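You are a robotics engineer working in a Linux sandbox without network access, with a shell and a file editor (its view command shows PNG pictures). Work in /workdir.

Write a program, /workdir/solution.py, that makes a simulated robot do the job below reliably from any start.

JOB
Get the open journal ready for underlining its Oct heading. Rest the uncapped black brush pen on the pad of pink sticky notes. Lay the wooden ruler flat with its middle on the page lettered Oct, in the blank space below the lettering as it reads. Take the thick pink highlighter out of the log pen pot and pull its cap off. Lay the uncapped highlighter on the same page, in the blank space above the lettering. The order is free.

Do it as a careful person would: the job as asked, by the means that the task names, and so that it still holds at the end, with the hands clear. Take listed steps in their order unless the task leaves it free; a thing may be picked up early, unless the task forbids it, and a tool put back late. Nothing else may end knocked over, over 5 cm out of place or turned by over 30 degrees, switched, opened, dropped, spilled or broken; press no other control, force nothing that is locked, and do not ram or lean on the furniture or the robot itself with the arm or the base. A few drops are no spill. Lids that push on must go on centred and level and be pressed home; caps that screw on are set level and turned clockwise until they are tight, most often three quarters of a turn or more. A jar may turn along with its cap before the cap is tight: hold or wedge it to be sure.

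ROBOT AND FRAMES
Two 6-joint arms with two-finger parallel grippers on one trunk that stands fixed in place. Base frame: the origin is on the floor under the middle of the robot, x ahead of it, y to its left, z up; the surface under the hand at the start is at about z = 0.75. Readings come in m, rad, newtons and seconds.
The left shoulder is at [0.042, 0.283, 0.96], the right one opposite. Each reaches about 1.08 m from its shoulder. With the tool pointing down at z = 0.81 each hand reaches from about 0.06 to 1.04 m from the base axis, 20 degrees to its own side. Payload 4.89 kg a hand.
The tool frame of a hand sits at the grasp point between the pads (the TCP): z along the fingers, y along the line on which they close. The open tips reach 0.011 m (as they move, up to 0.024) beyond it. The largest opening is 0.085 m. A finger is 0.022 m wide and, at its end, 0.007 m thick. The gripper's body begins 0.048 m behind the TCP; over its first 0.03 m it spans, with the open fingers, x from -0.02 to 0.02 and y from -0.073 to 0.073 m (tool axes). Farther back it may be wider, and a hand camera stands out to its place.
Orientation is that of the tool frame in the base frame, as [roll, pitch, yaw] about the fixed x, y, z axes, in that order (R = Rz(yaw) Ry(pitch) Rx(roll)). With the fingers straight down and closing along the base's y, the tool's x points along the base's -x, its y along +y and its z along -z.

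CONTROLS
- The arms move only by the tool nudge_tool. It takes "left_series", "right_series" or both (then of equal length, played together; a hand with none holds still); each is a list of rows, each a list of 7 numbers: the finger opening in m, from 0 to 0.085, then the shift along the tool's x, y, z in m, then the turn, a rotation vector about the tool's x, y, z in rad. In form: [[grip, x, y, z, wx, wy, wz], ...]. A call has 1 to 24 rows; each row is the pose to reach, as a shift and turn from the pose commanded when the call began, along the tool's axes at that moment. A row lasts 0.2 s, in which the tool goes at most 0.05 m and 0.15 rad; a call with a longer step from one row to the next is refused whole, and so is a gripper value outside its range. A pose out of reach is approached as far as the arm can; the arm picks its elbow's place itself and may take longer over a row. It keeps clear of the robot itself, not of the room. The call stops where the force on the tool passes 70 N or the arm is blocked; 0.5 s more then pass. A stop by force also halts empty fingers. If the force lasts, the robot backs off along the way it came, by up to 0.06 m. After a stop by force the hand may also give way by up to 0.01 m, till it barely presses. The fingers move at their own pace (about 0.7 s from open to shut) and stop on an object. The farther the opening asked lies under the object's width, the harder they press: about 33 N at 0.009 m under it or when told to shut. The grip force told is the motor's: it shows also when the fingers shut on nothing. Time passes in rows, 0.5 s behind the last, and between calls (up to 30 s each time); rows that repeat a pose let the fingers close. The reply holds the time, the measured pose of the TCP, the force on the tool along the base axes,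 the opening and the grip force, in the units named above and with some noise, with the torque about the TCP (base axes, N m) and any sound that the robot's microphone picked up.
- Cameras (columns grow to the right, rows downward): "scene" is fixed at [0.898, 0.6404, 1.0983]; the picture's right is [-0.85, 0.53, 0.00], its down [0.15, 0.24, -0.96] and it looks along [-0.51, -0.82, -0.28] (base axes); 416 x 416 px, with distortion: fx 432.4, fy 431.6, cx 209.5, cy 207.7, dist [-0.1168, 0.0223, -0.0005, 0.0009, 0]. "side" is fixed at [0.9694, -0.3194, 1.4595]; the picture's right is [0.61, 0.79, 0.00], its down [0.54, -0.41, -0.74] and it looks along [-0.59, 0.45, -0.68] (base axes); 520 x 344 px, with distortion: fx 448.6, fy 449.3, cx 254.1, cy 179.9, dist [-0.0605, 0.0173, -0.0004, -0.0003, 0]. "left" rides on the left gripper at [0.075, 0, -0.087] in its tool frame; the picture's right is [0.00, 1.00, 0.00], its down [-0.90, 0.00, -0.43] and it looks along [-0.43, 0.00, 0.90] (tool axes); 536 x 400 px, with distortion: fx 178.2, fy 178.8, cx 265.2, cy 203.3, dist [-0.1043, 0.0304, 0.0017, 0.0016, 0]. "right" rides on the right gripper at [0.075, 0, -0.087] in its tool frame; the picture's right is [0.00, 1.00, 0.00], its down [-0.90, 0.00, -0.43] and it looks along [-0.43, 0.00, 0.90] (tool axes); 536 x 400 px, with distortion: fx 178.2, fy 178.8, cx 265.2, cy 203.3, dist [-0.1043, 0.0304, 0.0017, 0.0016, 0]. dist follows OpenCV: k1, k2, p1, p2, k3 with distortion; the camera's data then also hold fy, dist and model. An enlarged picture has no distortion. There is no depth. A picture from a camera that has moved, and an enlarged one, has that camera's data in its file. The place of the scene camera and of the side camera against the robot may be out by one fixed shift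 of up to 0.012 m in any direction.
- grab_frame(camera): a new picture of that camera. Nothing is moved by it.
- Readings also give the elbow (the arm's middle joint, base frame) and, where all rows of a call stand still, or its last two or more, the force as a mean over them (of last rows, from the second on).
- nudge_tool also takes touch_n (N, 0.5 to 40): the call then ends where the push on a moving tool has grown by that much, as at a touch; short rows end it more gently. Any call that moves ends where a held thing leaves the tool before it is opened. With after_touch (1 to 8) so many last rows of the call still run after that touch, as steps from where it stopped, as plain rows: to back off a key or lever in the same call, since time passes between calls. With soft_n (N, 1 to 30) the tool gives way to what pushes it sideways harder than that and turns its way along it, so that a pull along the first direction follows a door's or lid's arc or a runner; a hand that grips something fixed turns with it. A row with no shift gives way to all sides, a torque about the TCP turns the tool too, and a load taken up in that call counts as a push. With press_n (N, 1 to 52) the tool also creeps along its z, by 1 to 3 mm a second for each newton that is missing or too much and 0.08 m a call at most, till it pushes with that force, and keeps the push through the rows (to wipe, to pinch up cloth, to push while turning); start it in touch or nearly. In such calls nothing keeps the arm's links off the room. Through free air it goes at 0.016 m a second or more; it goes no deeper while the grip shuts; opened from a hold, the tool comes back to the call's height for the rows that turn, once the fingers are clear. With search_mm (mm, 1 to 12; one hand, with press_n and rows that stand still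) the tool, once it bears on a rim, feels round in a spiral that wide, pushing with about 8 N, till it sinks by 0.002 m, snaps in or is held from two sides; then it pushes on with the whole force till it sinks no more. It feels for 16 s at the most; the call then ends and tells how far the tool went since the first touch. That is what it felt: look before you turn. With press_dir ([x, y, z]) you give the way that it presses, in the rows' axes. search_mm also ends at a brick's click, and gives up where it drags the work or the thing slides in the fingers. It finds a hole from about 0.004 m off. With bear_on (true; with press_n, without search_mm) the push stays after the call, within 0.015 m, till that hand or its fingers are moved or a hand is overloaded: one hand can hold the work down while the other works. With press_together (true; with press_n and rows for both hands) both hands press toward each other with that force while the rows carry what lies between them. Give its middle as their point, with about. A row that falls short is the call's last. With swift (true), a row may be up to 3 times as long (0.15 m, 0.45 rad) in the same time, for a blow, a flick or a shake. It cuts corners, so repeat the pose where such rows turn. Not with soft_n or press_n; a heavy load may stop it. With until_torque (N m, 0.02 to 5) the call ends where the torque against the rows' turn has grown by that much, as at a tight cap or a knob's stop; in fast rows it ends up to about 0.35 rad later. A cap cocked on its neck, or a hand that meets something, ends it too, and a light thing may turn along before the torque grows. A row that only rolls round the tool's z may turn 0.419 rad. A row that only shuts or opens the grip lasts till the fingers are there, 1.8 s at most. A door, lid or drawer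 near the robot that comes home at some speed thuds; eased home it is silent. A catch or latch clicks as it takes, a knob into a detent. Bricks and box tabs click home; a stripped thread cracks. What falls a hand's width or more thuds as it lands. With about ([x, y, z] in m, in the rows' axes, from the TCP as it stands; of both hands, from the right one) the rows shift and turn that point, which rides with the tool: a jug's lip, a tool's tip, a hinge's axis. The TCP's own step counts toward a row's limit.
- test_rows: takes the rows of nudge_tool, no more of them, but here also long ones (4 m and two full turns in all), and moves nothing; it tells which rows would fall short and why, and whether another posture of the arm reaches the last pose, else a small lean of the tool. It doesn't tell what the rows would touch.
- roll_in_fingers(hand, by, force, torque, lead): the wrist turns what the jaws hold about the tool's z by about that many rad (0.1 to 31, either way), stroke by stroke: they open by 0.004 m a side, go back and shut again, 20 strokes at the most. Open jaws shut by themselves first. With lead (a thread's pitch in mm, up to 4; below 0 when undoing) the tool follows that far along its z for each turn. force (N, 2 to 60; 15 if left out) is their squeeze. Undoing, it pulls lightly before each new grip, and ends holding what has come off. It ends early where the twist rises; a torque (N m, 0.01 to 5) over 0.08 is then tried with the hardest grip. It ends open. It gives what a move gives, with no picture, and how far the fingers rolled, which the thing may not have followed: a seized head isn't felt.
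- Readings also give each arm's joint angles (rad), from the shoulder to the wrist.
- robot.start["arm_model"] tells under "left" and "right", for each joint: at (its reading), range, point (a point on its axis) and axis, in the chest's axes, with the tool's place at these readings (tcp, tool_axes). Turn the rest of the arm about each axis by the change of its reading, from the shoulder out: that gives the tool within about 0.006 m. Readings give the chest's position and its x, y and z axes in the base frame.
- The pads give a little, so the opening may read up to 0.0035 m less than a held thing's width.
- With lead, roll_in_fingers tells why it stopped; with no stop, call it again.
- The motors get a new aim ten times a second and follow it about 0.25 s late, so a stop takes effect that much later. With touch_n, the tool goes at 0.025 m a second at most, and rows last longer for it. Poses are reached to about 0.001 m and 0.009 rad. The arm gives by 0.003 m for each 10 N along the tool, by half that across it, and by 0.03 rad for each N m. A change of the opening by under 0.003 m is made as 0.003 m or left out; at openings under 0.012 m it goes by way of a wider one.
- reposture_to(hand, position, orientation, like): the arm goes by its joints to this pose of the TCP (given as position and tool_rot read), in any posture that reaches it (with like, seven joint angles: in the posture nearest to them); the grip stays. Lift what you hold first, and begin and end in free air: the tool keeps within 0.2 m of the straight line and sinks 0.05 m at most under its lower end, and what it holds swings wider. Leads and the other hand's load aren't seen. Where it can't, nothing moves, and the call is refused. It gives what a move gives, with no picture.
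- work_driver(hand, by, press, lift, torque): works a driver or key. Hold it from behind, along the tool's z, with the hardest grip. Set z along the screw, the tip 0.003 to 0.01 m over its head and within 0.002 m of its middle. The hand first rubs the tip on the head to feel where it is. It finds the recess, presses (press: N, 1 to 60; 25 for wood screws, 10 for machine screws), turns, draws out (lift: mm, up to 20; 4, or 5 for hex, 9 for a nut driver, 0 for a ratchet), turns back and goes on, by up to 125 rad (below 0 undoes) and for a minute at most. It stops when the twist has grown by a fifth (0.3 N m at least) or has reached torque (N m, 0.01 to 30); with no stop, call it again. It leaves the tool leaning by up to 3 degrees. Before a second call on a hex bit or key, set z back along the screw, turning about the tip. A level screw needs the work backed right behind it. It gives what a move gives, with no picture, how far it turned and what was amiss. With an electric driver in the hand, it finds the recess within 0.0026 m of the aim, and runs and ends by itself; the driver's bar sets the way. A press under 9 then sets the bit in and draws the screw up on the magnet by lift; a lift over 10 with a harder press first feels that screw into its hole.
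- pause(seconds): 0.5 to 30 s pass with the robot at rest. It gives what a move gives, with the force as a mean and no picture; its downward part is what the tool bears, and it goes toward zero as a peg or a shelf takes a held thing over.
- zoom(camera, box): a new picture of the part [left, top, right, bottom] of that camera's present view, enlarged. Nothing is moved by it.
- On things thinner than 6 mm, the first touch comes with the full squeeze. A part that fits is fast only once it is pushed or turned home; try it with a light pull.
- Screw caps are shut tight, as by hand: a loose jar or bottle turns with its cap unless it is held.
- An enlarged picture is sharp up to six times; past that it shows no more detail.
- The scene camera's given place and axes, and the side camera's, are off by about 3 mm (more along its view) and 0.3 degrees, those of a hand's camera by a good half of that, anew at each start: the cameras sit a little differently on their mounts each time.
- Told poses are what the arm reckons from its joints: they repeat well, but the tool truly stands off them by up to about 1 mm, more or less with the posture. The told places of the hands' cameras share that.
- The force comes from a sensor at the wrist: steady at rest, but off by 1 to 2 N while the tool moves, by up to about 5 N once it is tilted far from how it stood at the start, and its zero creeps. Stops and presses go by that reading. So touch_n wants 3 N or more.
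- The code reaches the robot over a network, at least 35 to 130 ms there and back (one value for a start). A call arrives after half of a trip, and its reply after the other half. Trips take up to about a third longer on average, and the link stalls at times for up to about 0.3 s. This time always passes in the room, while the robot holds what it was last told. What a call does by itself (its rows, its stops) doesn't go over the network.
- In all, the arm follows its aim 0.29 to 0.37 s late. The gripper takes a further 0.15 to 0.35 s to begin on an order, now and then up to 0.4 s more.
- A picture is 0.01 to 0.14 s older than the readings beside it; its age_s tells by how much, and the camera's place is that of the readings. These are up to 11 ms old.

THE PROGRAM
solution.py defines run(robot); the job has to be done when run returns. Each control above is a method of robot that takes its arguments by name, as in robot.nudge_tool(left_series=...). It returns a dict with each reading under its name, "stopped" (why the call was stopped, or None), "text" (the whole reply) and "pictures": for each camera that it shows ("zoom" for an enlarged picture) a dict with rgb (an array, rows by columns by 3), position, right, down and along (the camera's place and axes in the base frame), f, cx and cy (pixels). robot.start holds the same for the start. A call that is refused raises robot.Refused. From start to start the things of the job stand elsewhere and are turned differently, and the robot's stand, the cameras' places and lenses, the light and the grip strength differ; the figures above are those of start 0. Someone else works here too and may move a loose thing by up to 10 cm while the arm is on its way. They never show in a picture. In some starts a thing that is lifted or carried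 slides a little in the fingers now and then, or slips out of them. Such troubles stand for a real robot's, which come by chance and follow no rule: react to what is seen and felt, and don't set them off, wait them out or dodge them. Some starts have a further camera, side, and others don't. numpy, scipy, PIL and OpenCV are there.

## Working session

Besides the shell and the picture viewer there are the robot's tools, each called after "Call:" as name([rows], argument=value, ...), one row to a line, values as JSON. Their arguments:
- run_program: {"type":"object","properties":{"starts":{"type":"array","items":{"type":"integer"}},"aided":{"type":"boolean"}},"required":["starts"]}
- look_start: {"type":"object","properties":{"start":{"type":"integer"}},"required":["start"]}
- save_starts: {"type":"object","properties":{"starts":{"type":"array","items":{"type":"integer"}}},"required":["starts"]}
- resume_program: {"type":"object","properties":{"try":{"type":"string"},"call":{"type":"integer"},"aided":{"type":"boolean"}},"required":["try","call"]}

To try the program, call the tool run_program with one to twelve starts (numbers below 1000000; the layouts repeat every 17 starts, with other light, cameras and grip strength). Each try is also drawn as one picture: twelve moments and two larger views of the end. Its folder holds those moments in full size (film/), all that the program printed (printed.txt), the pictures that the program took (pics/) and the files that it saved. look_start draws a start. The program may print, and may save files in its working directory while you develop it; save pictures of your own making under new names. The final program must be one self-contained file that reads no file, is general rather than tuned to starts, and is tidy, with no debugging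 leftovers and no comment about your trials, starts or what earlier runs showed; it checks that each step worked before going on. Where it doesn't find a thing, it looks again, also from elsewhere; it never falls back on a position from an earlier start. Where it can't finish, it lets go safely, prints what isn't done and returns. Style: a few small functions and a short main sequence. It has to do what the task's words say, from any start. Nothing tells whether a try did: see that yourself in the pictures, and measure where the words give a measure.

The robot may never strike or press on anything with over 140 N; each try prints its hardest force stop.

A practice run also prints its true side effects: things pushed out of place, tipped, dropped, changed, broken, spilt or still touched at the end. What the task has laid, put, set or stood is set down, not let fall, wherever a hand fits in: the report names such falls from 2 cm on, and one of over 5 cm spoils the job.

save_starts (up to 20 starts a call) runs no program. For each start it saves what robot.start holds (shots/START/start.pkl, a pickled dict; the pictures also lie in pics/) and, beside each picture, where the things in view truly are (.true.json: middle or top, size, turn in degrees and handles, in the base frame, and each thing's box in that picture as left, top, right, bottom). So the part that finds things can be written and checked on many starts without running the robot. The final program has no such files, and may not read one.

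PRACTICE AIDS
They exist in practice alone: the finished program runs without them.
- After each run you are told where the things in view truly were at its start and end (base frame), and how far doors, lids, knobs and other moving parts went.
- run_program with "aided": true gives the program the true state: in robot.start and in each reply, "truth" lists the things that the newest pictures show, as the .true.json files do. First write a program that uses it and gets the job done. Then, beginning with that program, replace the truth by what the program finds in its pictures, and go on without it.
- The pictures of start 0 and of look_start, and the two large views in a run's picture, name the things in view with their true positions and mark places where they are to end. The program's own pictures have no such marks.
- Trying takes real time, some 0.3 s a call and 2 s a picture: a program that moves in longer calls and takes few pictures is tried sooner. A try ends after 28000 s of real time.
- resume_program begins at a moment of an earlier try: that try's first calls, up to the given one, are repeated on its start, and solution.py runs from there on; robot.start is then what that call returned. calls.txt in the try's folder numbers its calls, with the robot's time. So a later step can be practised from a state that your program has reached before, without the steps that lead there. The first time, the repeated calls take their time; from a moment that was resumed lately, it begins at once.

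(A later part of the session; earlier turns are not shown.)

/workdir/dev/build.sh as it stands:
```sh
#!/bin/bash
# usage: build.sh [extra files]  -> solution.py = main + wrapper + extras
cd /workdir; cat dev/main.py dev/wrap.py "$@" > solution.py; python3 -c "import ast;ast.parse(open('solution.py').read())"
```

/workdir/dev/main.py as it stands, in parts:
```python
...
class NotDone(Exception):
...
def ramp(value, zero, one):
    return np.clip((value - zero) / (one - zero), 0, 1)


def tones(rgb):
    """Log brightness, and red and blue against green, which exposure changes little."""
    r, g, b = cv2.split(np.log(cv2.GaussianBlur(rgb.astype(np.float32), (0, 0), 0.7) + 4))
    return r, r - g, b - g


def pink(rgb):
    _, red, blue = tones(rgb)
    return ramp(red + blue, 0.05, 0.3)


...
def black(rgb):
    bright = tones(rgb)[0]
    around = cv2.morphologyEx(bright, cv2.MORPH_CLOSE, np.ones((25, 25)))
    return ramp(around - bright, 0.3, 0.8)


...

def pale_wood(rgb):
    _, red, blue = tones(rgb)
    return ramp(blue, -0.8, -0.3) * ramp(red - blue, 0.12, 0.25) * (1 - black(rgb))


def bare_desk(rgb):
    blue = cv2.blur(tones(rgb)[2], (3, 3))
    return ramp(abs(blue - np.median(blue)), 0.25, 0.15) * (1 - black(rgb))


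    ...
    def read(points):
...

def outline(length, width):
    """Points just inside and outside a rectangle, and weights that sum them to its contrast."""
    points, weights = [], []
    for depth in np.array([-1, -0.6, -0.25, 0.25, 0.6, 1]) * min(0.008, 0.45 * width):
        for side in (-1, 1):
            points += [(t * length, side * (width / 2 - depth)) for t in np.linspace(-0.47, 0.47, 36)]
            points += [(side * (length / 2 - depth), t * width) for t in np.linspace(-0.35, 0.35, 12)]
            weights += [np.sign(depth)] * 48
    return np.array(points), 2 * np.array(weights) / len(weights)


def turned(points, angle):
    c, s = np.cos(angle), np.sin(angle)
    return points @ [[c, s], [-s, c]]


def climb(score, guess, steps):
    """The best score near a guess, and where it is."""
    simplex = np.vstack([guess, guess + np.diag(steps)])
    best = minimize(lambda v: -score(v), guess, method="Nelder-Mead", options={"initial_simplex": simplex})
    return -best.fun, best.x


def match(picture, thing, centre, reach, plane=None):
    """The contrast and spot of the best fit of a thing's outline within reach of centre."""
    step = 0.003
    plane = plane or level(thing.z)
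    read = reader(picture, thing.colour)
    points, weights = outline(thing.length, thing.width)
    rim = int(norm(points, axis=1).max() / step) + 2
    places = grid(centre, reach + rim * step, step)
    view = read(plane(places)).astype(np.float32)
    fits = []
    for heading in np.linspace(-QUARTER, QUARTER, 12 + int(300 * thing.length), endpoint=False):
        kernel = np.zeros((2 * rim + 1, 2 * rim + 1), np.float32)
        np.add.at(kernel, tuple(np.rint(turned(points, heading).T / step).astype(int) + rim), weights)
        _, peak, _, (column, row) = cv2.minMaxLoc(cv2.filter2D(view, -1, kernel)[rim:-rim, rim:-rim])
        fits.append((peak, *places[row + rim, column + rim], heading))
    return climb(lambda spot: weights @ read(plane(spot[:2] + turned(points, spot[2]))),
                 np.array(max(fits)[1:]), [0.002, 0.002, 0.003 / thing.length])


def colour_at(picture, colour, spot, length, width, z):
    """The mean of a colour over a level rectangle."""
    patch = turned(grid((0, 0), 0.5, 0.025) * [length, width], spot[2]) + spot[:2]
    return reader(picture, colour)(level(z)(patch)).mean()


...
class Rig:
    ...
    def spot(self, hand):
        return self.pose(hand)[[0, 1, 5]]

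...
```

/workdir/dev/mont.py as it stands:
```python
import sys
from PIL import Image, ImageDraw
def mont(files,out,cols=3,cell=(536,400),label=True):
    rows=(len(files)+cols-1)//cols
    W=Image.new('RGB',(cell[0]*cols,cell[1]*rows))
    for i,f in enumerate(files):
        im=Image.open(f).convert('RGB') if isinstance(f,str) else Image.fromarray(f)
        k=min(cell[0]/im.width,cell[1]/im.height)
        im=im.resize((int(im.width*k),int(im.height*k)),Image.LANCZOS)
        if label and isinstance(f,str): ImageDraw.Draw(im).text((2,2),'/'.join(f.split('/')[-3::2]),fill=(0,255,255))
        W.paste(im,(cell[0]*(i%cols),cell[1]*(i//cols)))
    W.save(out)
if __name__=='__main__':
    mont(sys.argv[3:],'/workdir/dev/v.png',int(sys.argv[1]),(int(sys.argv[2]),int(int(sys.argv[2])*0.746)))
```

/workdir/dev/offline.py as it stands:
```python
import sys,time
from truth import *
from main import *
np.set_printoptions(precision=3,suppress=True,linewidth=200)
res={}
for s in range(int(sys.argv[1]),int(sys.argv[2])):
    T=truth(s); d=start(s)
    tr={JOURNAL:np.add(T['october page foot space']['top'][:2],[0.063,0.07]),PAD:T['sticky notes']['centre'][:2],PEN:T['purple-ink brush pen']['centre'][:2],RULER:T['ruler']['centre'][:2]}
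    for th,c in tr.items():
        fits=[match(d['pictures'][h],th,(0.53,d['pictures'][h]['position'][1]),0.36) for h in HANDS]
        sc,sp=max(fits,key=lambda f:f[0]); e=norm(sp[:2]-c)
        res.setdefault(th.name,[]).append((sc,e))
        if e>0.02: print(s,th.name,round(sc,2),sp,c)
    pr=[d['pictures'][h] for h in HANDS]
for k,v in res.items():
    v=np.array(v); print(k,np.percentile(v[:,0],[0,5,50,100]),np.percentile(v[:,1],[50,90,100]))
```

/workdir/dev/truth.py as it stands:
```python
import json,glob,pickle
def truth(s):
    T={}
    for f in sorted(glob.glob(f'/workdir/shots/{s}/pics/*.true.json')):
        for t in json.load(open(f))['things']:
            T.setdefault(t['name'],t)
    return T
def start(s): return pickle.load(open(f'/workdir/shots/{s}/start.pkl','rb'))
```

View /workdir/dev/v.png

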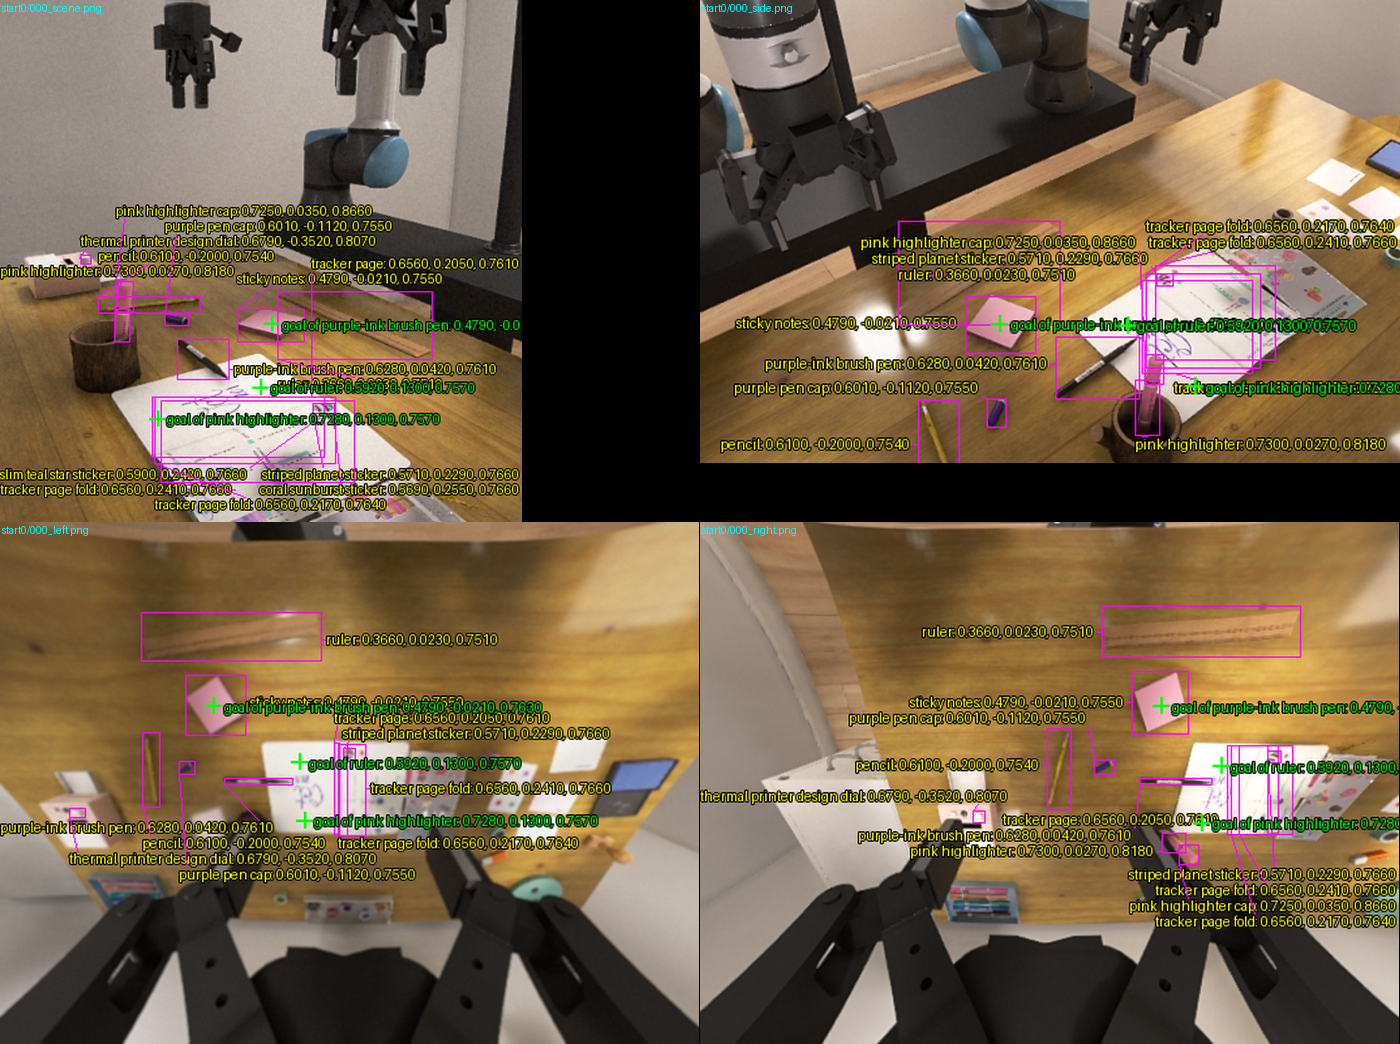

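```bash
cd /workdir/dev; python3 - <<'E'
s=open('main.py').read()
old=s[s.index('def outline('):s.index('def turned(')]
new='''def outline(length, width):
    """Points in and around the two halves of a rectangle's edge, and weights that sum a half to its contrast."""
    points, weights = [], []
    for depth in np.array([-1, -0.6, -0.25, 0.25, 0.6, 1]) * min(0.008, 0.45 * width):
        points += [(t * length, width / 2 - depth) for t in np.linspace(-0.47, 0.47, 36)]
        points += [(length / 2 - depth, t * width) for t in np.linspace(-0.35, 0.35, 12)]
        weights += [np.sign(depth)] * 48
    return np.array([points, np.negative(points)]), 2 * np.array(weights) / len(weights)


def agreed(one, other):
    """The contrast of an outline: mainly that of its weaker half, so a single edge counts little."""
    return (one + other) / 2 - 0.4 * abs(one - other)


'''
s=s.replace(old,new)
old=s[s.index("        np.add.at(kernel"):s.index('def colour_at(')]
new='''        np.add.at(kernel, tuple(np.rint(turned(points[0], heading).T / step).astype(int) + rim), weights)
        scores = agreed(cv2.filter2D(view, -1, kernel), cv2.filter2D(view, -1, cv2.flip(kernel, -1)))
        _, peak, _, (column, row) = cv2.minMaxLoc(scores[rim:-rim, rim:-rim])
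        fits.append((peak, *places[row + rim, column + rim], heading))
    return climb(lambda spot: agreed(*read(plane(spot[:2] + turned(points, spot[2]))) @ weights),
                 np.array(max(fits)[1:]), [0.002, 0.002, 0.003 / thing.length])


'''
s=s.replace(old,new).replace("norm(points, axis=1).max() / step","norm(points, axis=2).max() / step")
open('main.py','w').write(s)
E
(time python3 offline.py 0 38 > o1.txt) & python3 offline.py 38 77 > o2.txt; wait; cat o1.txt o2.txt
```

```text
0 journal 0.19 [ 0.534  0.162 -0.007] [0.655 0.2  ]
1 journal 0.22 [0.591 0.114 0.027] [0.705 0.15 ]
1 ruler 0.25 [ 0.653  0.454 -1.509] [0.412, 0.266]
2 ruler 0.34 [ 0.778 -0.206 -1.563] [0.342, 0.201]
3 journal 0.28 [ 0.67   0.601 -0.069] [0.655 0.15 ]
3 ruler 0.26 [ 0.392  0.302 -1.075] [0.367, 0.351]
5 journal 0.17 [0.548 0.161 0.021] [0.705 0.2  ]
5 ruler 0.45 [0.272 0.129 1.519] [0.47, 0.119]
7 pad of sticky notes 0.5 [ 0.416 -0.282 -0.055] [0.384, -0.28]
8 ruler 0.28 [ 0.6    0.455 -1.506] [0.392, 0.165]
10 journal 0.18 [0.577 0.061 0.004] [0.705 0.1  ]
10 brush pen 0.53 [ 0.288 -0.166 -1.571] [0.678, -0.058]
10 ruler 0.47 [ 0.278  0.332 -1.585] [0.41, 0.175]
11 pad of sticky notes 0.31 [ 0.634  0.362 -1.383] [0.325, -0.313]
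11 ruler 0.27 [ 0.434  0.024 -0.919] [0.375, 0.098]
12 journal 0.24 [ 0.69   0.287 -0.001] [0.655 0.25 ]
12 ruler 0.27 [ 0.36   0.061 -0.974] [0.349, 0.082]
13 ruler 0.25 [0.625 0.452 1.45 ] [0.33, 0.133]
15 journal 0.16 [0.687 0.289 0.013] [0.655 0.25 ]
16 pad of sticky notes 0.28 [ 0.634  0.31  -1.393] [0.378, -0.26]
18 brush pen 0.26 [0.695 0.752 0.07 ] [0.678, -0.008]
18 ruler 0.34 [ 0.277 -0.372 -1.57 ] [0.412, 0.266]
20 journal 0.22 [ 0.65   0.06  -1.597] [0.655 0.15 ]
20 pad of sticky notes 0.33 [ 0.629  0.363 -1.376] [0.331, -0.365]
21 ruler 0.28 [0.398 0.003 1.508] [0.407, 0.141]
24 journal 0.2 [0.531 0.165 0.016] [0.655 0.2  ]
24 ruler 0.37 [0.392 0.097 1.183] [0.402, 0.128]
26 ruler 0.28 [ 0.606  0.45  -1.505] [0.364, 0.31]
27 ruler 0.36 [ 0.466  0.143 -0.529] [0.41, 0.175]
28 pad of sticky notes 0.39 [ 0.635  0.361 -1.392] [0.325, -0.313]
28 ruler 0.28 [ 0.778  0.101 -1.571] [0.375, 0.098]
29 journal 0.18 [0.498 0.214 0.019] [0.655 0.25 ]
29 pad of sticky notes 0.29 [ 0.319 -0.224 -0.236] [0.279, -0.211]
30 journal 0.18 [0.521 0.112 0.026] [0.655 0.15 ]
30 ruler 0.24 [0.373 0.183 0.9  ] [0.33, 0.133]
31 pad of sticky notes 0.31 [ 0.632  0.307 -1.397] [0.357, -0.365]
32 journal 0.19 [0.524 0.214 0.009] [0.655 0.25 ]
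32 pad of sticky notes 0.25 [ 0.619  0.431 -0.399] [0.319, -0.251]
33 journal 0.28 [0.649 0.017 1.523] [0.655 0.1  ]
33 pad of sticky notes 0.29 [ 0.374 -0.211 -1.191] [0.378, -0.26]
33 ruler 0.27 [0.421 0.002 0.593] [0.36, -0.041]
35 journal 0.22 [ 0.601  0.607 -0.043] [0.705 0.15 ]
35 ruler 0.4 [ 0.272 -0.344 -1.567] [0.412, 0.266]
37 pad of sticky notes 0.38 [ 0.634  0.359 -1.391] [0.331, -0.365]
37 ruler 0.25 [ 0.388  0.309 -1.068] [0.367, 0.351]
journal [0.163 0.182 0.254 0.779] [0.006 0.146 0.469]
pad of sticky notes [0.251 0.287 0.828 0.971] [0.004 0.742 0.787]
brush pen [0.262 0.315 0.457 0.533] [0.009 0.013 0.76 ]
ruler [0.235 0.25  0.336 0.47 ] [0.014 0.412 0.653]
38 pad of sticky notes 0.39 [ 0.584  0.364 -1.416] [0.401, -0.338]
38 ruler 0.25 [ 0.553  0.457 -1.519] [0.407, 0.141]
43 pad of sticky notes 0.35 [ 0.635  0.364 -1.394] [0.321, -0.242]
43 ruler 0.28 [ 0.663 -0.392 -0.058] [0.364, 0.31]
44 journal 0.18 [ 0.568  0.061 -0.01 ] [0.705 0.1  ]
44 ruler 0.44 [0.277 0.334 1.552] [0.41, 0.175]
45 ruler 0.26 [0.765 0.26  1.452] [0.375, 0.098]
47 journal 0.18 [ 0.501  0.114 -0.011] [0.655 0.15 ]
48 pad of sticky notes 0.38 [ 0.635  0.313 -1.402] [0.357, -0.365]
48 ruler 0.33 [0.774 0.048 1.566] [0.327, 0.064]
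50 ruler 0.33 [ 0.425 -0.001  0.592] [0.36, -0.041]
52 journal 0.18 [0.533 0.121 0.001] [0.705 0.15 ]
52 ruler 0.31 [0.466 0.281 0.257] [0.412, 0.266]
53 ruler 0.27 [ 0.605  0.45  -1.494] [0.342, 0.201]
54 ruler 0.3 [ 0.774  0.163 -1.564] [0.367, 0.351]
57 journal 0.44 [0.656 0.121 1.532] [0.655 0.15 ]
58 journal 0.19 [0.545 0.162 0.   ] [0.655 0.2  ]
58 brush pen 0.51 [ 0.239 -0.13  -1.573] [0.628, 0.042]
59 pad of sticky notes 0.38 [ 0.638  0.363 -1.399] [0.358, -0.04]
59 ruler 0.24 [ 0.624 -0.382 -0.117] [0.392, 0.165]
60 pad of sticky notes 0.37 [ 0.635  0.361 -1.394] [0.321, -0.242]
60 ruler 0.27 [0.399 0.348 0.874] [0.364, 0.31]
61 journal 0.18 [0.724 0.568 0.112] [0.705 0.1  ]
62 ruler 0.42 [ 0.226 -0.402 -1.568] [0.375, 0.098]
67 pad of sticky notes 0.36 [ 0.641  0.283 -1.516] [0.378, -0.26]
67 ruler 0.3 [ 0.608  0.401 -1.496] [0.36, -0.041]
69 journal 0.15 [0.722 0.607 0.014] [0.705 0.15 ]
69 brush pen 0.25 [ 0.509 -0.1   -0.218] [0.678, -0.008]
69 ruler 0.47 [ 0.276 -0.365 -1.568] [0.412, 0.266]
70 journal 0.38 [0.654 0.097 1.539] [0.655 0.15 ]
71 pad of sticky notes 0.37 [ 0.632  0.359 -1.39 ] [0.331, -0.365]
71 ruler 0.31 [ 0.603  0.45  -1.503] [0.367, 0.351]
74 brush pen 0.54 [ 0.239 -0.148 -1.57 ] [0.628, -0.008]
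75 pad of sticky notes 0.54 [ 0.404 -0.279 -0.074] [0.384, -0.28]
journal [0.147 0.179 0.595 0.843] [0.005 0.146 0.468]
pad of sticky notes [0.35  0.368 0.841 0.977] [0.004 0.68  0.784]
brush pen [0.247 0.334 0.451 0.544] [0.008 0.015 0.425]
ruler [0.241 0.258 0.333 0.491] [0.008 0.51  0.763]
real	3m28.852s
user	3m25.802s
sys	0m1.643s
```

```bash
cd /workdir/dev; cat > t1.py <<'E'
from truth import *
from main import *
from mont import mont
ims=[]
for s in (1,2,3,8,11,13):
    p=start(s)['pictures']['left']
    ims.append(p['rgb'][:230]); m=pale_wood(p['rgb'])[:230]; ims.append(np.uint8(np.dstack([m]*3)*255))
    b=tones(p['rgb'])[2][:230]; ims.append(np.uint8(np.dstack([ramp(b,-1,0)]*3)*255))
mont(ims,'v.png',3,(536,230))
E
python3 t1.py
```

```text
(no output)
```

View /workdir/dev/v.png

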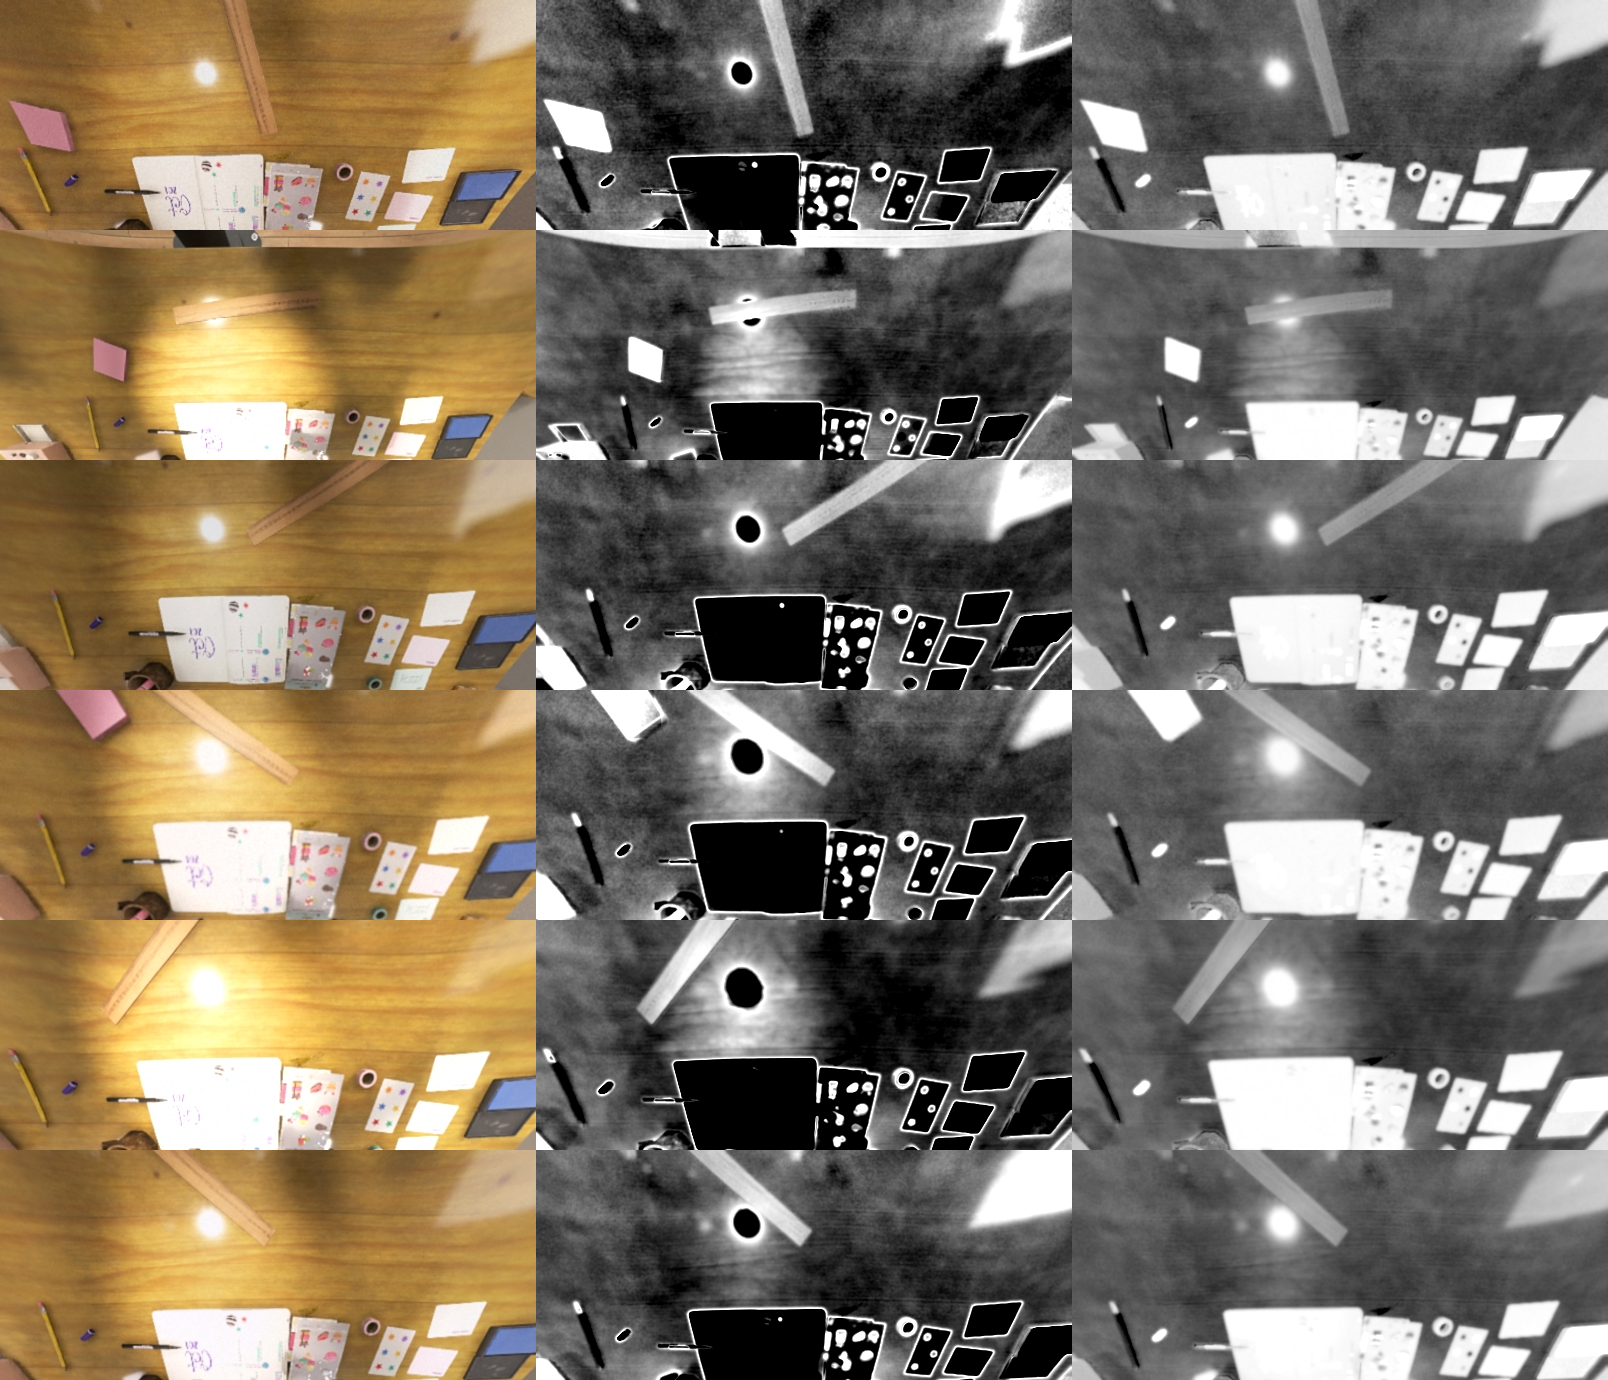

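```bash
cd /workdir/dev; python3 - <<'E'
s=open('main.py').read()
old=s[s.index('def pale_wood('):s.index('def bare_desk(')]
new='''def pale_wood(rgb):
    _, red, blue = tones(rgb)
    wood = ramp(blue, -0.8, -0.3) * ramp(red - blue, 0.12, 0.25) * (1 - black(rgb)) * (1 - pink(rgb))
    return cv2.morphologyEx(wood, cv2.MORPH_OPEN, np.ones((5, 5)))


'''
s=s.replace(old,new)
open('main.py','w').write(s)
E
./build.sh; ls ../runs/007_start4 ../runs/003_start0/pics | head -30
```

```text
../runs/003_start0/pics:
000_left.json
000_left.png
000_right.json
000_right.png
000_scene.json
000_scene.png
000_side.json
000_side.png
002_right.json
002_right.png
004_right.json
004_right.png
010_right.json
010_right.png
014_right.json
014_right.png
021_right.json
021_right.png
025_left.json
025_left.png
027_left.json
027_left.png
034_left.json
034_left.png
039_left.json
039_left.png
044_left.json
044_left.png
046_zoom.json
```

Call:
run_program(starts=[0], aided=true)

```text
start 0: the program ran to its end; ended at 491 s after 282 calls; force stops 0; side effects: brush pen/cap was pushed out of place; picture: runs/011_start0/film.png
truly, at the start (base frame, m): purple-ink brush pen middle [0.628, 0.042, 0.761], turned -1.0 degrees; sticky notes middle [0.479, -0.021, 0.755], turned 26.0 degrees; ruler middle [0.366, 0.023, 0.751], turned -85.0 degrees; october page foot space top [0.592, 0.13, 0.757], turned -90.0 degrees; pink highlighter middle [0.73, 0.027, 0.818], turned 77.0 degrees; october page heading space top [0.728, 0.13, 0.757], turned -90.0 degrees; striped planet sticker middle [0.571, 0.229, 0.766], turned -90.0 degrees; coral sunburst sticker middle [0.569, 0.255, 0.766], turned -90.0 degrees; pencil middle [0.61, -0.2, 0.754], turned -12.0 degrees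; slim teal star sticker middle [0.59, 0.242, 0.766], turned -90.0 degrees; thermal printer design dial middle [0.679, -0.352, 0.807], turned to -0.0 degrees (shut -45.0, open 45.0); purple pen cap middle [0.601, -0.112, 0.755], turned 32.0 degrees; tracker page fold middle [0.656, 0.241, 0.766], turned to -0.6 degrees (shut 0.0, open 60.0); pink highlighter cap middle [0.725, 0.035, 0.866], turned 77.0 degrees; tracker page fold middle [0.656, 0.217, 0.764], turned to 0.0 degrees (shut 0.0, open 60.0); tracker page middle [0.656, 0.205, 0.761], turned to -0.3 degrees (shut 0.0, open 124.0)
truly, at the end (base frame, m): purple-ink brush pen middle [0.476, -0.016, 0.765], turned 3.0 degrees; sticky notes middle [0.479, -0.021, 0.755], turned 26.0 degrees; ruler middle [0.594, 0.115, 0.759], turned -90.0 degrees; october page foot space top [0.592, 0.13, 0.757], turned -90.0 degrees; pink highlighter middle [0.73, 0.134, 0.765], turned 0.0 degrees; october page heading space top [0.728, 0.13, 0.757], turned -90.0 degrees; gold tassel middle [0.553, 0.395, 0.751], turned -70.0 degrees; sticker pack end flap middle [0.585, 0.416, 0.759], turned to -0.0 degrees (shut 0.0, open 178.0); cherry sticker middle [0.586, 0.406, 0.758], turned -94.0 degrees; sticker sheet fold middle [0.591, 0.415, 0.758], turned to 0.9 degrees (shut 0.0, open 70.0); washi tape roll middle [0.585, 0.518, 0.757], turned -20.0 degrees; cupcake sticker middle [0.608, 0.448, 0.759], turned -94.0 degrees; cheesecake sticker middle [0.607, 0.418, 0.759], turned -94.0 degrees; macaron sticker middle [0.612, 0.379, 0.759], turned -91.0 degrees; sticker sheet fold middle [0.622, 0.413, 0.758], turned to 1.7 degrees (shut 0.0, open 70.0); sticker book cover middle [0.62, 0.395, 0.757], turned to -0.0 degrees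 (shut 0.0, open 175.0)
truly, parts that move: thermal printer design dial turns from -45 (shut) to 45 (open) degrees: -0 at the start, -0 to -0 on the way, -0 at the end; tracker page fold turns from 0 (shut) to 60 (open) degrees: -0.6 at the start, -0.6 to -0.6 on the way, -0.6 at the end; tracker page fold turns from 0 (shut) to 60 (open) degrees: 0 at the start, 0 to 0 on the way, 0 at the end; tracker page turns from 0 (shut) to 124 (open) degrees: -0.3 at the start, -27.5 to -0.3 on the way, -27.5 at the end; thermal printer lid turns from 0 (shut) to 105 (open) degrees: -0 at the start, -0 to -0 on the way, -0 at the end; tracker page fold turns from 0 (shut) to 60 (open) degrees: 0.8 at the start, 0.8 to 0.8 on the way, 0.8 at the end; october page turns from 0 (shut) to 178 (open) degrees: -0 at the start, -0 to -0 on the way, -0 at the end; print key slides from 0 (shut) to 2 (open) mm: -0 at the start, -0 to -0 on the way, -0 at the end
Done.
```

```bash
cd /workdir; sed -e 's/{.*}//' runs/011_start0/log.txt | cut -c1-170; ls runs/011_start0/pics | grep png | tr '\n' ' '
```

```text
   4.2 #006   match ( pad of sticky notes (0.530 0.200) 0.360) -> (0.832 [ 0.4795 -0.0239 -1.1051]) 
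   4.2 #006   match ( pad of sticky notes (0.530 -0.201) 0.360) -> (0.834 [ 0.4743 -0.0255 -1.0982]) 
   4.2 #006   match ( pad of sticky notes (0.530 0.199) 0.360) -> (0.777 [ 0.4837 -0.0215  0.4598]) 
   4.2 #006   match ( pad of sticky notes (0.530 -0.200) 0.360) -> (0.622 [ 0.4765 -0.0226  0.4523]) 
   8.5 #008   match ( pad of sticky notes [ 0.4743 -0.0255 -1.0982] 0.120) -> (0.988 [ 0.4755 -0.0218  0.4551]) 
   8.5 #008   match ( brush pen (0.530 0.200) 0.360) -> (0.540 [ 0.1698 -0.1374 -1.4994]) 
   8.5 #008   match ( brush pen (0.530 -0.201) 0.360) -> (0.483 [ 0.1642  0.0229 -1.5801]) 
   8.5 #008   match ( brush pen (0.530 0.199) 0.360) -> (0.390 [ 0.6311  0.0362 -1.5731]) 
   8.5 #008   match ( brush pen (0.530 -0.200) 0.360) -> (0.423 [ 0.6254  0.0335 -1.57  ]) 
  13.7 #010   match ( brush pen [ 0.1698 -0.1374 -1.4994] 0.120) -> (0.194 [ 0.2203 -0.2398 -1.4955]) 
  17.0 #012   match ( brush pen [ 0.1642  0.0229 -1.5801] 0.120) -> (0.065 [ 0.2316 -0.0874  1.327 ]) 
  21.9 #018   match ( brush pen (0.530 0.201) 0.360) -> (0.622 [0.1673 0.4701 1.5277]) 
  21.9 #018   match ( brush pen (0.530 -0.200) 0.360) -> (0.561 [ 0.1645  0.0274 -1.6048]) 
  21.9 #018   match ( brush pen (0.530 0.198) 0.360) -> (0.397 [ 0.6304  0.0358 -1.576 ]) 
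  21.9 #018   match ( brush pen (0.530 -0.202) 0.360) -> (0.399 [ 0.6249  0.0308 -1.5721]) 
  28.5 #020   match ( brush pen [0.1673 0.4701 1.5277] 0.120) -> (0.159 [ 0.1348  0.4185 -0.8811]) 
  29.6 #021   TEXT ["left hand out of reach, approached as far as the arm can: row 1 (row 1: the arm would meet the robot's body; short by 0.028 m and 0.0 rad)"]
  29.6 #022   match ( brush pen [ 0.1645  0.0274 -1.6048] 0.120) -> (0.039 [0.285  0.0402 0.915 ]) 
  30.7 #023   TEXT ["left hand out of reach, approached as far as the arm can: row 1 (row 1: the arm would meet the robot's body; short by 0.024 m and 0.0 rad)"]
  34.1 #028   match ( brush pen (0.530 0.461) 0.360) -> (0.169 [0.2334 0.6627 1.319 ]) 
  34.1 #028   match ( brush pen (0.530 -0.415) 0.360) -> (0.209 [ 0.1699 -0.3102 -0.0636]) 
  34.1 #028   match ( brush pen (0.530 0.319) 0.360) -> (0.435 [ 0.6304  0.0356 -1.5771]) 
  34.1 #028   match ( brush pen (0.530 -0.080) 0.360) -> (0.450 [ 0.6254  0.0381 -1.5709]) 
  40.3 #030   match ( brush pen [ 0.6254  0.0381 -1.5709] 0.120) -> (0.468 [ 0.6304  0.0364 -1.5852]) 
  40.3 #030   match ( ruler (0.530 0.461) 0.360) -> (0.239 [ 0.1709  0.3582 -0.6019]) 
  40.3 #030   match ( ruler (0.530 -0.415) 0.360) -> (0.257 [ 0.2217 -0.5009  1.5571]) 
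  40.3 #030   match ( ruler (0.530 0.319) 0.360) -> (0.161 [ 0.862   0.4181 -1.5453]) 
  40.3 #030   match ( ruler (0.530 -0.080) 0.360) -> (0.208 [ 0.8085 -0.349  -0.0237]) 
  47.2 #032   match ( ruler [ 0.2217 -0.5009  1.5571] 0.120) -> (0.197 [ 0.1877 -0.5755 -0.0007]) 
  49.0 #034   match ( ruler [ 0.1877 -0.5755 -0.0007] 0.120) -> (0.202 [ 0.1491 -0.5719 -0.039 ]) 
  51.4 #036   match ( ruler [ 0.1709  0.3582 -0.6019] 0.120) -> (0.474 [ 0.1052  0.3779 -1.1474]) 
  52.8 #037   TEXT ["left hand out of reach, approached as far as the arm can: row 1 (row 1: the arm would meet the robot's body; short by 0.006 m and 0.0 rad)"]
  52.8 #038   match ( ruler [ 0.1052  0.3779 -1.1474] 0.120) -> (0.369 [ 0.163   0.3798 -0.995 ]) 
  58.0 #044   match ( ruler (0.530 0.198) 0.360) -> (0.334 [ 0.3677  0.0205 -1.4838]) 
  58.0 #044   match ( ruler (0.530 -0.200) 0.360) -> (0.321 [ 0.3616  0.0209 -1.484 ]) 
  58.0 #044   match ( ruler (0.530 0.200) 0.360) -> (0.129 [ 0.8892 -0.0145 -1.4466]) 
  58.0 #044   match ( ruler (0.530 -0.201) 0.360) -> (0.174 [ 0.8102 -0.3396  0.0637]) 
  64.4 #046   match ( ruler [ 0.3677  0.0205 -1.4838] 0.120) -> (0.459 [ 0.3674  0.0214 -1.4793]) 
  70.1 #049    match ( brush pen [0.6304 0.0364 1.5564] 0.020) -> (0.182 [ 0.6281  0.0345 -1.5514]) 
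  79.0 #053    grip left 0.0099 32.7 [0.6296, 0.0353, 0.7743] [0.0, -0.2, 1.1]
  79.0 #053   pick ( left brush pen [0.6304 0.0364 1.5564] 0.000) -> True 
  83.8 #056   carry ( left brush pen) -> True 
  91.5 #060   set_down ( left 0.760) -> True 
  96.5 #063   match ( pad of sticky notes [ 0.4755 -0.0218  0.4551] 0.120) -> (0.962 [ 0.4761 -0.0217 -1.1127]) 
  97.6 #065   match ( brush pen [ 0.4755 -0.0225  1.6176] 0.120) -> (0.520 [ 0.4725 -0.0222 -1.5259]) 
  97.6 #065  rest_pen () -> True 
  97.6 #065    match ( journal (0.530 0.198) 0.360) -> (0.157 [0.4764 0.161  0.0066]) 
  97.6 #065    match ( journal (0.530 -0.200) 0.360) -> (0.161 [0.4739 0.1597 0.0213]) 
  97.6 #065    match ( journal (0.530 0.200) 0.360) -> (0.655 [ 0.656   0.2008 -1.5737]) 
  97.6 #065    match ( journal (0.530 -0.201) 0.360) -> (0.771 [ 0.6512  0.1968 -1.5725]) 
 103.9 #067    match ( journal [ 0.6512  0.1968 -1.5725] 0.120) -> (0.739 [ 0.6562  0.2025 -1.5714]) 
 105.7 #069   find_space ( (-0.063 -0.070)) -> [ 0.5932  0.1325 -1.5714] 
 108.3 #071   match ( ruler [ 0.3674  0.0214 -1.4793] 0.120) -> (0.450 [ 0.3672  0.0211 -1.4778]) 
 113.8 #074    match ( ruler [ 0.3672  0.0211 -1.4778] 0.020) -> (0.234 [ 0.3655  0.0231 -1.4788]) 
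 123.4 #078    grip left 0.0339 33.1 [0.366, 0.0215, 0.7738] [0.0, -0.2, 1.7]
 123.4 #078   pick ( left ruler [ 0.3672  0.0211 -1.4778] 0.000) -> True 
 128.4 #081    STOP stopped in row 3 (left hand): the held thing left the tool; the commanded pose is now the  [0.4105, 0.0363, 0.8062] [0.4202, -0.4502, 1.0697]
 128.4 #081   carry ( left ruler) -> False 
 134.6 #084    match ( journal [ 0.6562  0.2025 -1.5714] 0.120) -> (0.736 [ 0.656   0.2026 -1.5721]) 
 134.6 #084   find_space ( (-0.063 -0.070)) -> [ 0.593   0.1327 -1.5721] 
 137.4 #086   match ( ruler [ 0.4105  0.0363 -2.0206] 0.120) -> (0.418 [0.3809 0.0255 1.2005]) 
 138.8 #088   match ( ruler [0.3809 0.0255 1.2005] 0.120) -> (0.415 [0.381  0.0252 1.2038]) 
 143.9 #091    match ( ruler [0.381  0.0252 1.2038] 0.020) -> (0.183 [0.3751 0.0118 1.1984]) 
 153.4 #095   pick ( left ruler [0.381  0.0252 1.2038] 0.000) -> False 
 158.4 #098    match ( journal [ 0.656   0.2026 -1.5721] 0.120) -> (0.734 [ 0.6567  0.2031 -1.5716]) 
 158.4 #098   find_space ( (-0.063 -0.070)) -> [ 0.5936  0.1331 -1.5716] 
 161.4 #100   match ( ruler [0.381  0.0252 1.2038] 0.120) -> (0.423 [0.3873 0.0224 1.21  ]) 
 166.6 #103    match ( ruler [0.3873 0.0224 1.21  ] 0.020) -> (0.183 [0.3815 0.0103 1.2032]) 
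 180.4 #107   pick ( left ruler [0.3873 0.0224 1.21  ] 0.000) -> False 
 185.4 #110    match ( journal [ 0.6567  0.2031 -1.5716] 0.120) -> (0.738 [ 0.656   0.2029 -1.5703]) 
 185.4 #110   find_space ( (-0.063 -0.070)) -> [ 0.593   0.1328 -1.5703] 
 188.4 #112   match ( ruler [0.3873 0.0224 1.21  ] 0.120) -> (0.404 [0.3853 0.0231 1.2113]) 
 193.6 #115    match ( ruler [0.3853 0.0231 1.2113] 0.020) -> (0.180 [0.3849 0.0255 1.2067]) 
 206.2 #120   pick ( left ruler [0.3853 0.0231 1.2113] 0.070) -> False 
 211.3 #123    match ( journal [ 0.656   0.2029 -1.5703] 0.120) -> (0.737 [ 0.6564  0.203  -1.5729]) 
 211.3 #123   find_space ( (-0.063 -0.070)) -> [ 0.5932  0.1331 -1.5729] 
 214.3 #125   match ( ruler [0.3853 0.0231 1.2113] 0.120) -> (0.416 [0.3875 0.0226 1.2076]) 
 219.4 #128    match ( ruler [0.3875 0.0226 1.2076] 0.020) -> (0.182 [0.3809 0.0088 1.2013]) 
 231.4 #133    STOP stopped in row 1 (left hand): the held thing left the tool; the commanded pose is now the  [0.3594, -0.0502, 0.7768] [0.4201, -0.45, 1.0697]
 231.4 #133   pick ( left ruler [0.3875 0.0226 1.2076] -0.070) -> False 
 236.7 #136    match ( journal [ 0.6564  0.203  -1.5729] 0.120) -> (0.736 [ 0.6567  0.2037 -1.5718]) 
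 236.7 #136   find_space ( (-0.063 -0.070)) -> [ 0.5937  0.1338 -1.5718] 
 239.7 #138   match ( ruler [0.3875 0.0226 1.2076] 0.120) -> (0.398 [0.3823 0.0238 1.1842]) 
 244.6 #141    match ( ruler [0.3823 0.0238 1.1842] 0.020) -> (0.195 [0.3773 0.0129 1.1811]) 
 254.3 #145    grip left 0.0339 32.5 [0.3802, 0.0174, 0.7738] [0.0, -0.2, 1.8]
 254.3 #145   pick ( left ruler [0.3823 0.0238 1.1842] 0.000) -> True 
 262.0 #149   carry ( left ruler) -> True 
 269.6 #153   set_down ( left 0.758) -> True 
 274.5 #156    match ( journal [ 0.6567  0.2037 -1.5718] 0.120) -> (0.735 [ 0.657   0.2033 -1.5683]) 
 274.5 #156   find_space ( (-0.063 -0.070)) -> [ 0.5941  0.1331 -1.5683] 
 276.3 #158   match ( ruler [0.5936 0.1063 1.5686] 0.120) -> (0.565 [0.5947 0.1145 1.5655]) 
 276.3 #158  lay_ruler () -> True 
 278.1 #160    match ( journal [ 0.657   0.2033 -1.5683] 0.120) -> (0.735 [ 0.6568  0.2033 -1.5723]) 
 278.1 #160   find_space ( (0.073 -0.070)) -> [ 0.7297  0.1332 -1.5723] 
 280.9 #162   find_free_spot () -> [ 0.381   0.156  -1.5708] 
 280.9 #162   raised_pink (( ) (0.550 0) 0.420) -> [0.7249 0.0245 0.8483] 
 284.2 #165   raised_pink (( ) [0.7249 0.0245 0.8483] 0.150) -> [0.7248 0.0301 0.8498] 
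 284.2 #165   match_upright (( ) [0.7248 0.0301 0.8498]) -> (0.630 [ 0.7191  0.0329  0.8818 -0.0123 -0.1581]) 
 293.4 #170    grip right 0.0189 32.7 [0.7192, 0.0325, 0.8818] [0.1, -0.6, -0.9]
 294.9 #171    carry ( right highlighter) -> True 
 294.9 #171   draw_from_pot ( [ 0.7191  0.0329  0.8818 -0.0123 -0.1581]) -> True 
 302.5 #173   carry ( right highlighter) -> True 
 309.3 #177    match ( highlighter (0 0) 0.025 ) -> (0.521 [0.0033 0.002  0.0007]) 
 314.9 #180    grip left 0.016 33.1 [0.3835, 0.1658, 0.8304] [2.0, 0.8, 0.8]
 314.9 #180   take_barrel ( [ 0.381   0.1659  0.8299 -0.7854  0.     -1.5708]) -> True 
 319.0 #181    HEARD pop
 319.0 #181   pull_apart () -> True 
 324.6 #183   carry ( left highlighter) -> True 
 331.9 #187   set_down ( left 0.757) -> True 
 340.6 #190   carry ( right highlighter's cap) -> True 
 356.8 #196   set_down ( right 0.750) -> True 
 362.2 #199    match ( journal [ 0.6568  0.2033 -1.5723] 0.120) -> (0.736 [ 0.6569  0.2023 -1.5725]) 
 362.2 #199   find_space ( (0.073 -0.070)) -> [ 0.7297  0.1322 -1.5725] 
 364.9 #201   match ( highlighter [ 0.7294  0.1331 -1.5756] 0.120) -> (0.743 [ 0.7318  0.135  -1.5877]) 
 368.8 #204   find_dark_ring ( [ 0.7318  0.135  -1.5877] 0.031) -> ([ 0.7318  0.135  -1.5877] False) 
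 368.8 #204  lay_highlighter () -> True 
 372.8 #207    match ( highlighter's cap [0.3808 0.156  0.0016] 0.040) -> (0.278 [ 0.3858  0.1542 -0.9712]) 
 373.8 #209    match ( highlighter's cap [ 0.3858  0.1542 -0.9712] 0.040) -> (0.286 [ 0.386   0.1543 -0.979 ]) 
 373.8 #209    match ( highlighter's cap [ 0.386   0.1543 -0.979 ] 0.020) -> (0.158 [0.3859 0.1552 1.0861]) 
 373.8 #209   cap_stands () -> False 
 375.2 #211   match ( highlighter's cap [0.3808 0.156  0.0016] 0.120) -> (0.094 [ 0.3856  0.1531 -1.5951]) 
 375.2 #211   match ( highlighter's cap (0.530 0.198) 0.360) -> (0.525 [ 0.6026 -0.1177 -1.0665]) 
 375.2 #211   match ( highlighter's cap (0.530 -0.200) 0.360) -> (0.741 [ 0.5946 -0.1159 -1.0116]) 
 375.2 #211   match ( highlighter's cap (0.530 0.200) 0.360) -> (0.842 [ 0.6042 -0.1147 -0.9967]) 
 375.2 #211   match ( highlighter's cap (0.530 -0.201) 0.360) -> (0.780 [ 0.5976 -0.1153 -1.0236]) 
 379.9 #213   match ( highlighter's cap [ 0.6042 -0.1147 -0.9967] 0.120) -> (0.785 [ 0.598  -0.1145 -0.8798]) 
 383.7 #216   find_dark_ring ( [ 0.598  -0.1145 -0.8798] 0.015) -> ([ 0.598  -0.1145  2.2618] True) 
 389.0 #219   find_free_spot () -> [ 0.378   0.063  -1.5708] 
 394.8 #222    match ( highlighter's cap [ 0.598  -0.1145 -0.8798] 0.020) -> (0.749 [ 0.5989 -0.1126 -0.8906]) 
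 405.4 #226    grip right 0.0112 18.4 [0.5989, -0.1122, 0.7745] [0.4, 0.4, 0.1]
 405.4 #226   pick ( right highlighter's cap [ 0.598  -0.1145 -0.8798]) -> True 
 410.3 #228   carry ( right highlighter's cap) -> True 
 418.3 #232   set_down ( right 0.750) -> True 
 423.4 #235    match ( highlighter's cap [ 0.3776  0.0625 -1.5696] 0.040) -> (0.734 [0.3761 0.0631 1.2793]) 
 424.3 #237    match ( highlighter's cap [0.3761 0.0631 1.2793] 0.040) -> (0.739 [ 0.3758  0.0637 -1.8078]) 
 424.3 #237    match ( highlighter's cap [ 0.3758  0.0637 -1.8078] 0.020) -> (0.824 [ 0.3767  0.0577 -1.4922]) 
 424.3 #237   cap_stands () -> False 
 426.6 #239   match ( highlighter's cap [ 0.3776  0.0625 -1.5696] 0.120) -> (0.835 [ 0.3776  0.0555 -1.508 ]) 
 429.4 #242   find_dark_ring ( [ 0.3776  0.0555 -1.508 ] 0.015) -> ([0.3776 0.0555 1.6336] True) 
 443.4 #249    grip right 0.0115 32.1 [0.3785, 0.0405, 0.7741] [-0.9, -0.2, -2.0]
 451.2 #252    carry ( right highlighter's cap) -> True 
 455.8 #255   tip_cap_upright ( [0.3776 0.0555 1.6336]) -> None 
 463.1 #259    match ( highlighter's cap [ 0.3763  0.0681 -1.5032] 0.040) -> (0.597 [ 0.3786  0.0512 -1.4157]) 
 464.1 #261    match ( highlighter's cap [ 0.3786  0.0512 -1.4157] 0.040) -> (0.575 [0.3775 0.0502 0.5562]) 
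 464.1 #261    match ( highlighter's cap [0.3775 0.0502 0.5562] 0.020) -> (0.321 [ 0.3857  0.0475 -0.0658]) 
 464.1 #261   cap_stands () -> True 
 464.1 #261  stand_cap () -> True 
 468.2 #263   match ( pad of sticky notes [ 0.4761 -0.0217 -1.1127] 0.120) -> (0.923 [ 0.4756 -0.0229 -1.1046]) 
 470.2 #265   match ( brush pen [ 0.4725 -0.0222 -1.5259] 0.120) -> (0.527 [ 0.4725 -0.0221 -1.5265]) 
 470.2 #265  rest_pen () -> False 
 473.6 #267    match ( journal [ 0.6569  0.2023 -1.5725] 0.120) -> (0.741 [ 0.6568  0.2025 -1.5752]) 
 473.6 #267   find_space ( (-0.063 -0.070)) -> [ 0.5935  0.1328 -1.5752] 
 475.4 #269   match ( ruler [0.5947 0.1145 1.5655] 0.120) -> (0.563 [0.5943 0.1139 1.5674]) 
 475.4 #269  lay_ruler () -> False 
 477.3 #271    match ( journal [ 0.6568  0.2025 -1.5752] 0.120) -> (0.737 [ 0.6572  0.2031 -1.5733]) 
 477.3 #271   find_space ( (0.073 -0.070)) -> [ 0.73    0.1329 -1.5733] 
 480.0 #273   match ( highlighter [ 0.7318  0.135  -1.5877] 0.120) -> (0.751 [ 0.7314  0.1357 -1.5862]) 
 482.8 #276   find_dark_ring ( [ 0.7314  0.1357 -1.5862] 0.031) -> ([ 0.7314  0.1357 -1.5862] False) 
 482.8 #276  lay_highlighter () -> False 
 487.1 #279    match ( highlighter's cap [ 0.3763  0.0681 -1.5032] 0.040) -> (0.600 [ 0.3783  0.0503 -1.92  ]) 
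 488.1 #281    match ( highlighter's cap [ 0.3783  0.0503 -1.92  ] 0.040) -> (0.573 [ 0.3795  0.0502 -0.1137]) 
 488.1 #281    match ( highlighter's cap [ 0.3795  0.0502 -0.1137] 0.020) -> (0.324 [ 0.3782  0.0426 -1.2856]) 
 488.1 #281   cap_stands () -> True 
 488.1 #281  stand_cap () -> False 
 491.1 #282  cpu 37.08986942
000_left.png 000_right.png 000_scene.png 000_side.png 002_left.png 003_right.png 005_left.png 006_right.png 009_zoom.png 012_zoom.png 014_zoom.png 017_left.png 018_right.png 020_left.png 021_right.png 024_zoom.png 026_zoom.png 028_left.png 029_right.png 032_left.png 033_right.png 036_zoom.png 039_zoom.png 041_zoom.png 043_zoom.png 046_zoom.png 048_left.png 049_right.png 052_left.png 053_right.png 056_zoom.png 060_left.png 078_zoom.png 080_zoom.png 083_zoom.png 085_zoom.png 087_zoom.png 091_left.png 103_zoom.png 106_zoom.png 108_zoom.png 111_left.png 120_zoom.png 122_zoom.png 126_left.png 135_zoom.png 137_zoom.png 140_left.png 150_zoom.png 152_zoom.png 155_left.png 165_zoom.png 167_zoom.png 170_left.png 187_zoom.png 189_zoom.png 191_zoom.png 194_zoom.png 196_left.png 197_right.png 200_right.png 210_left.png 235_zoom.png 237_zoom.png 241_zoom.png 244_zoom.png 246_zoom.png 248_zoom.png 250_zoom.png 253_zoom.png 257_zoom.png 260_right.png 274_zoom.png 276_zoom.png 278_zoom.png 281_zoom.png 300_zoom.png 302_zoom.png 304_zoom.png 306_zoom.png 308_zoom.png 310_zoom.png 312_zoom.png 314_zoom.png 317_zoom.png 321_zoom.png 323_zoom.png 
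```

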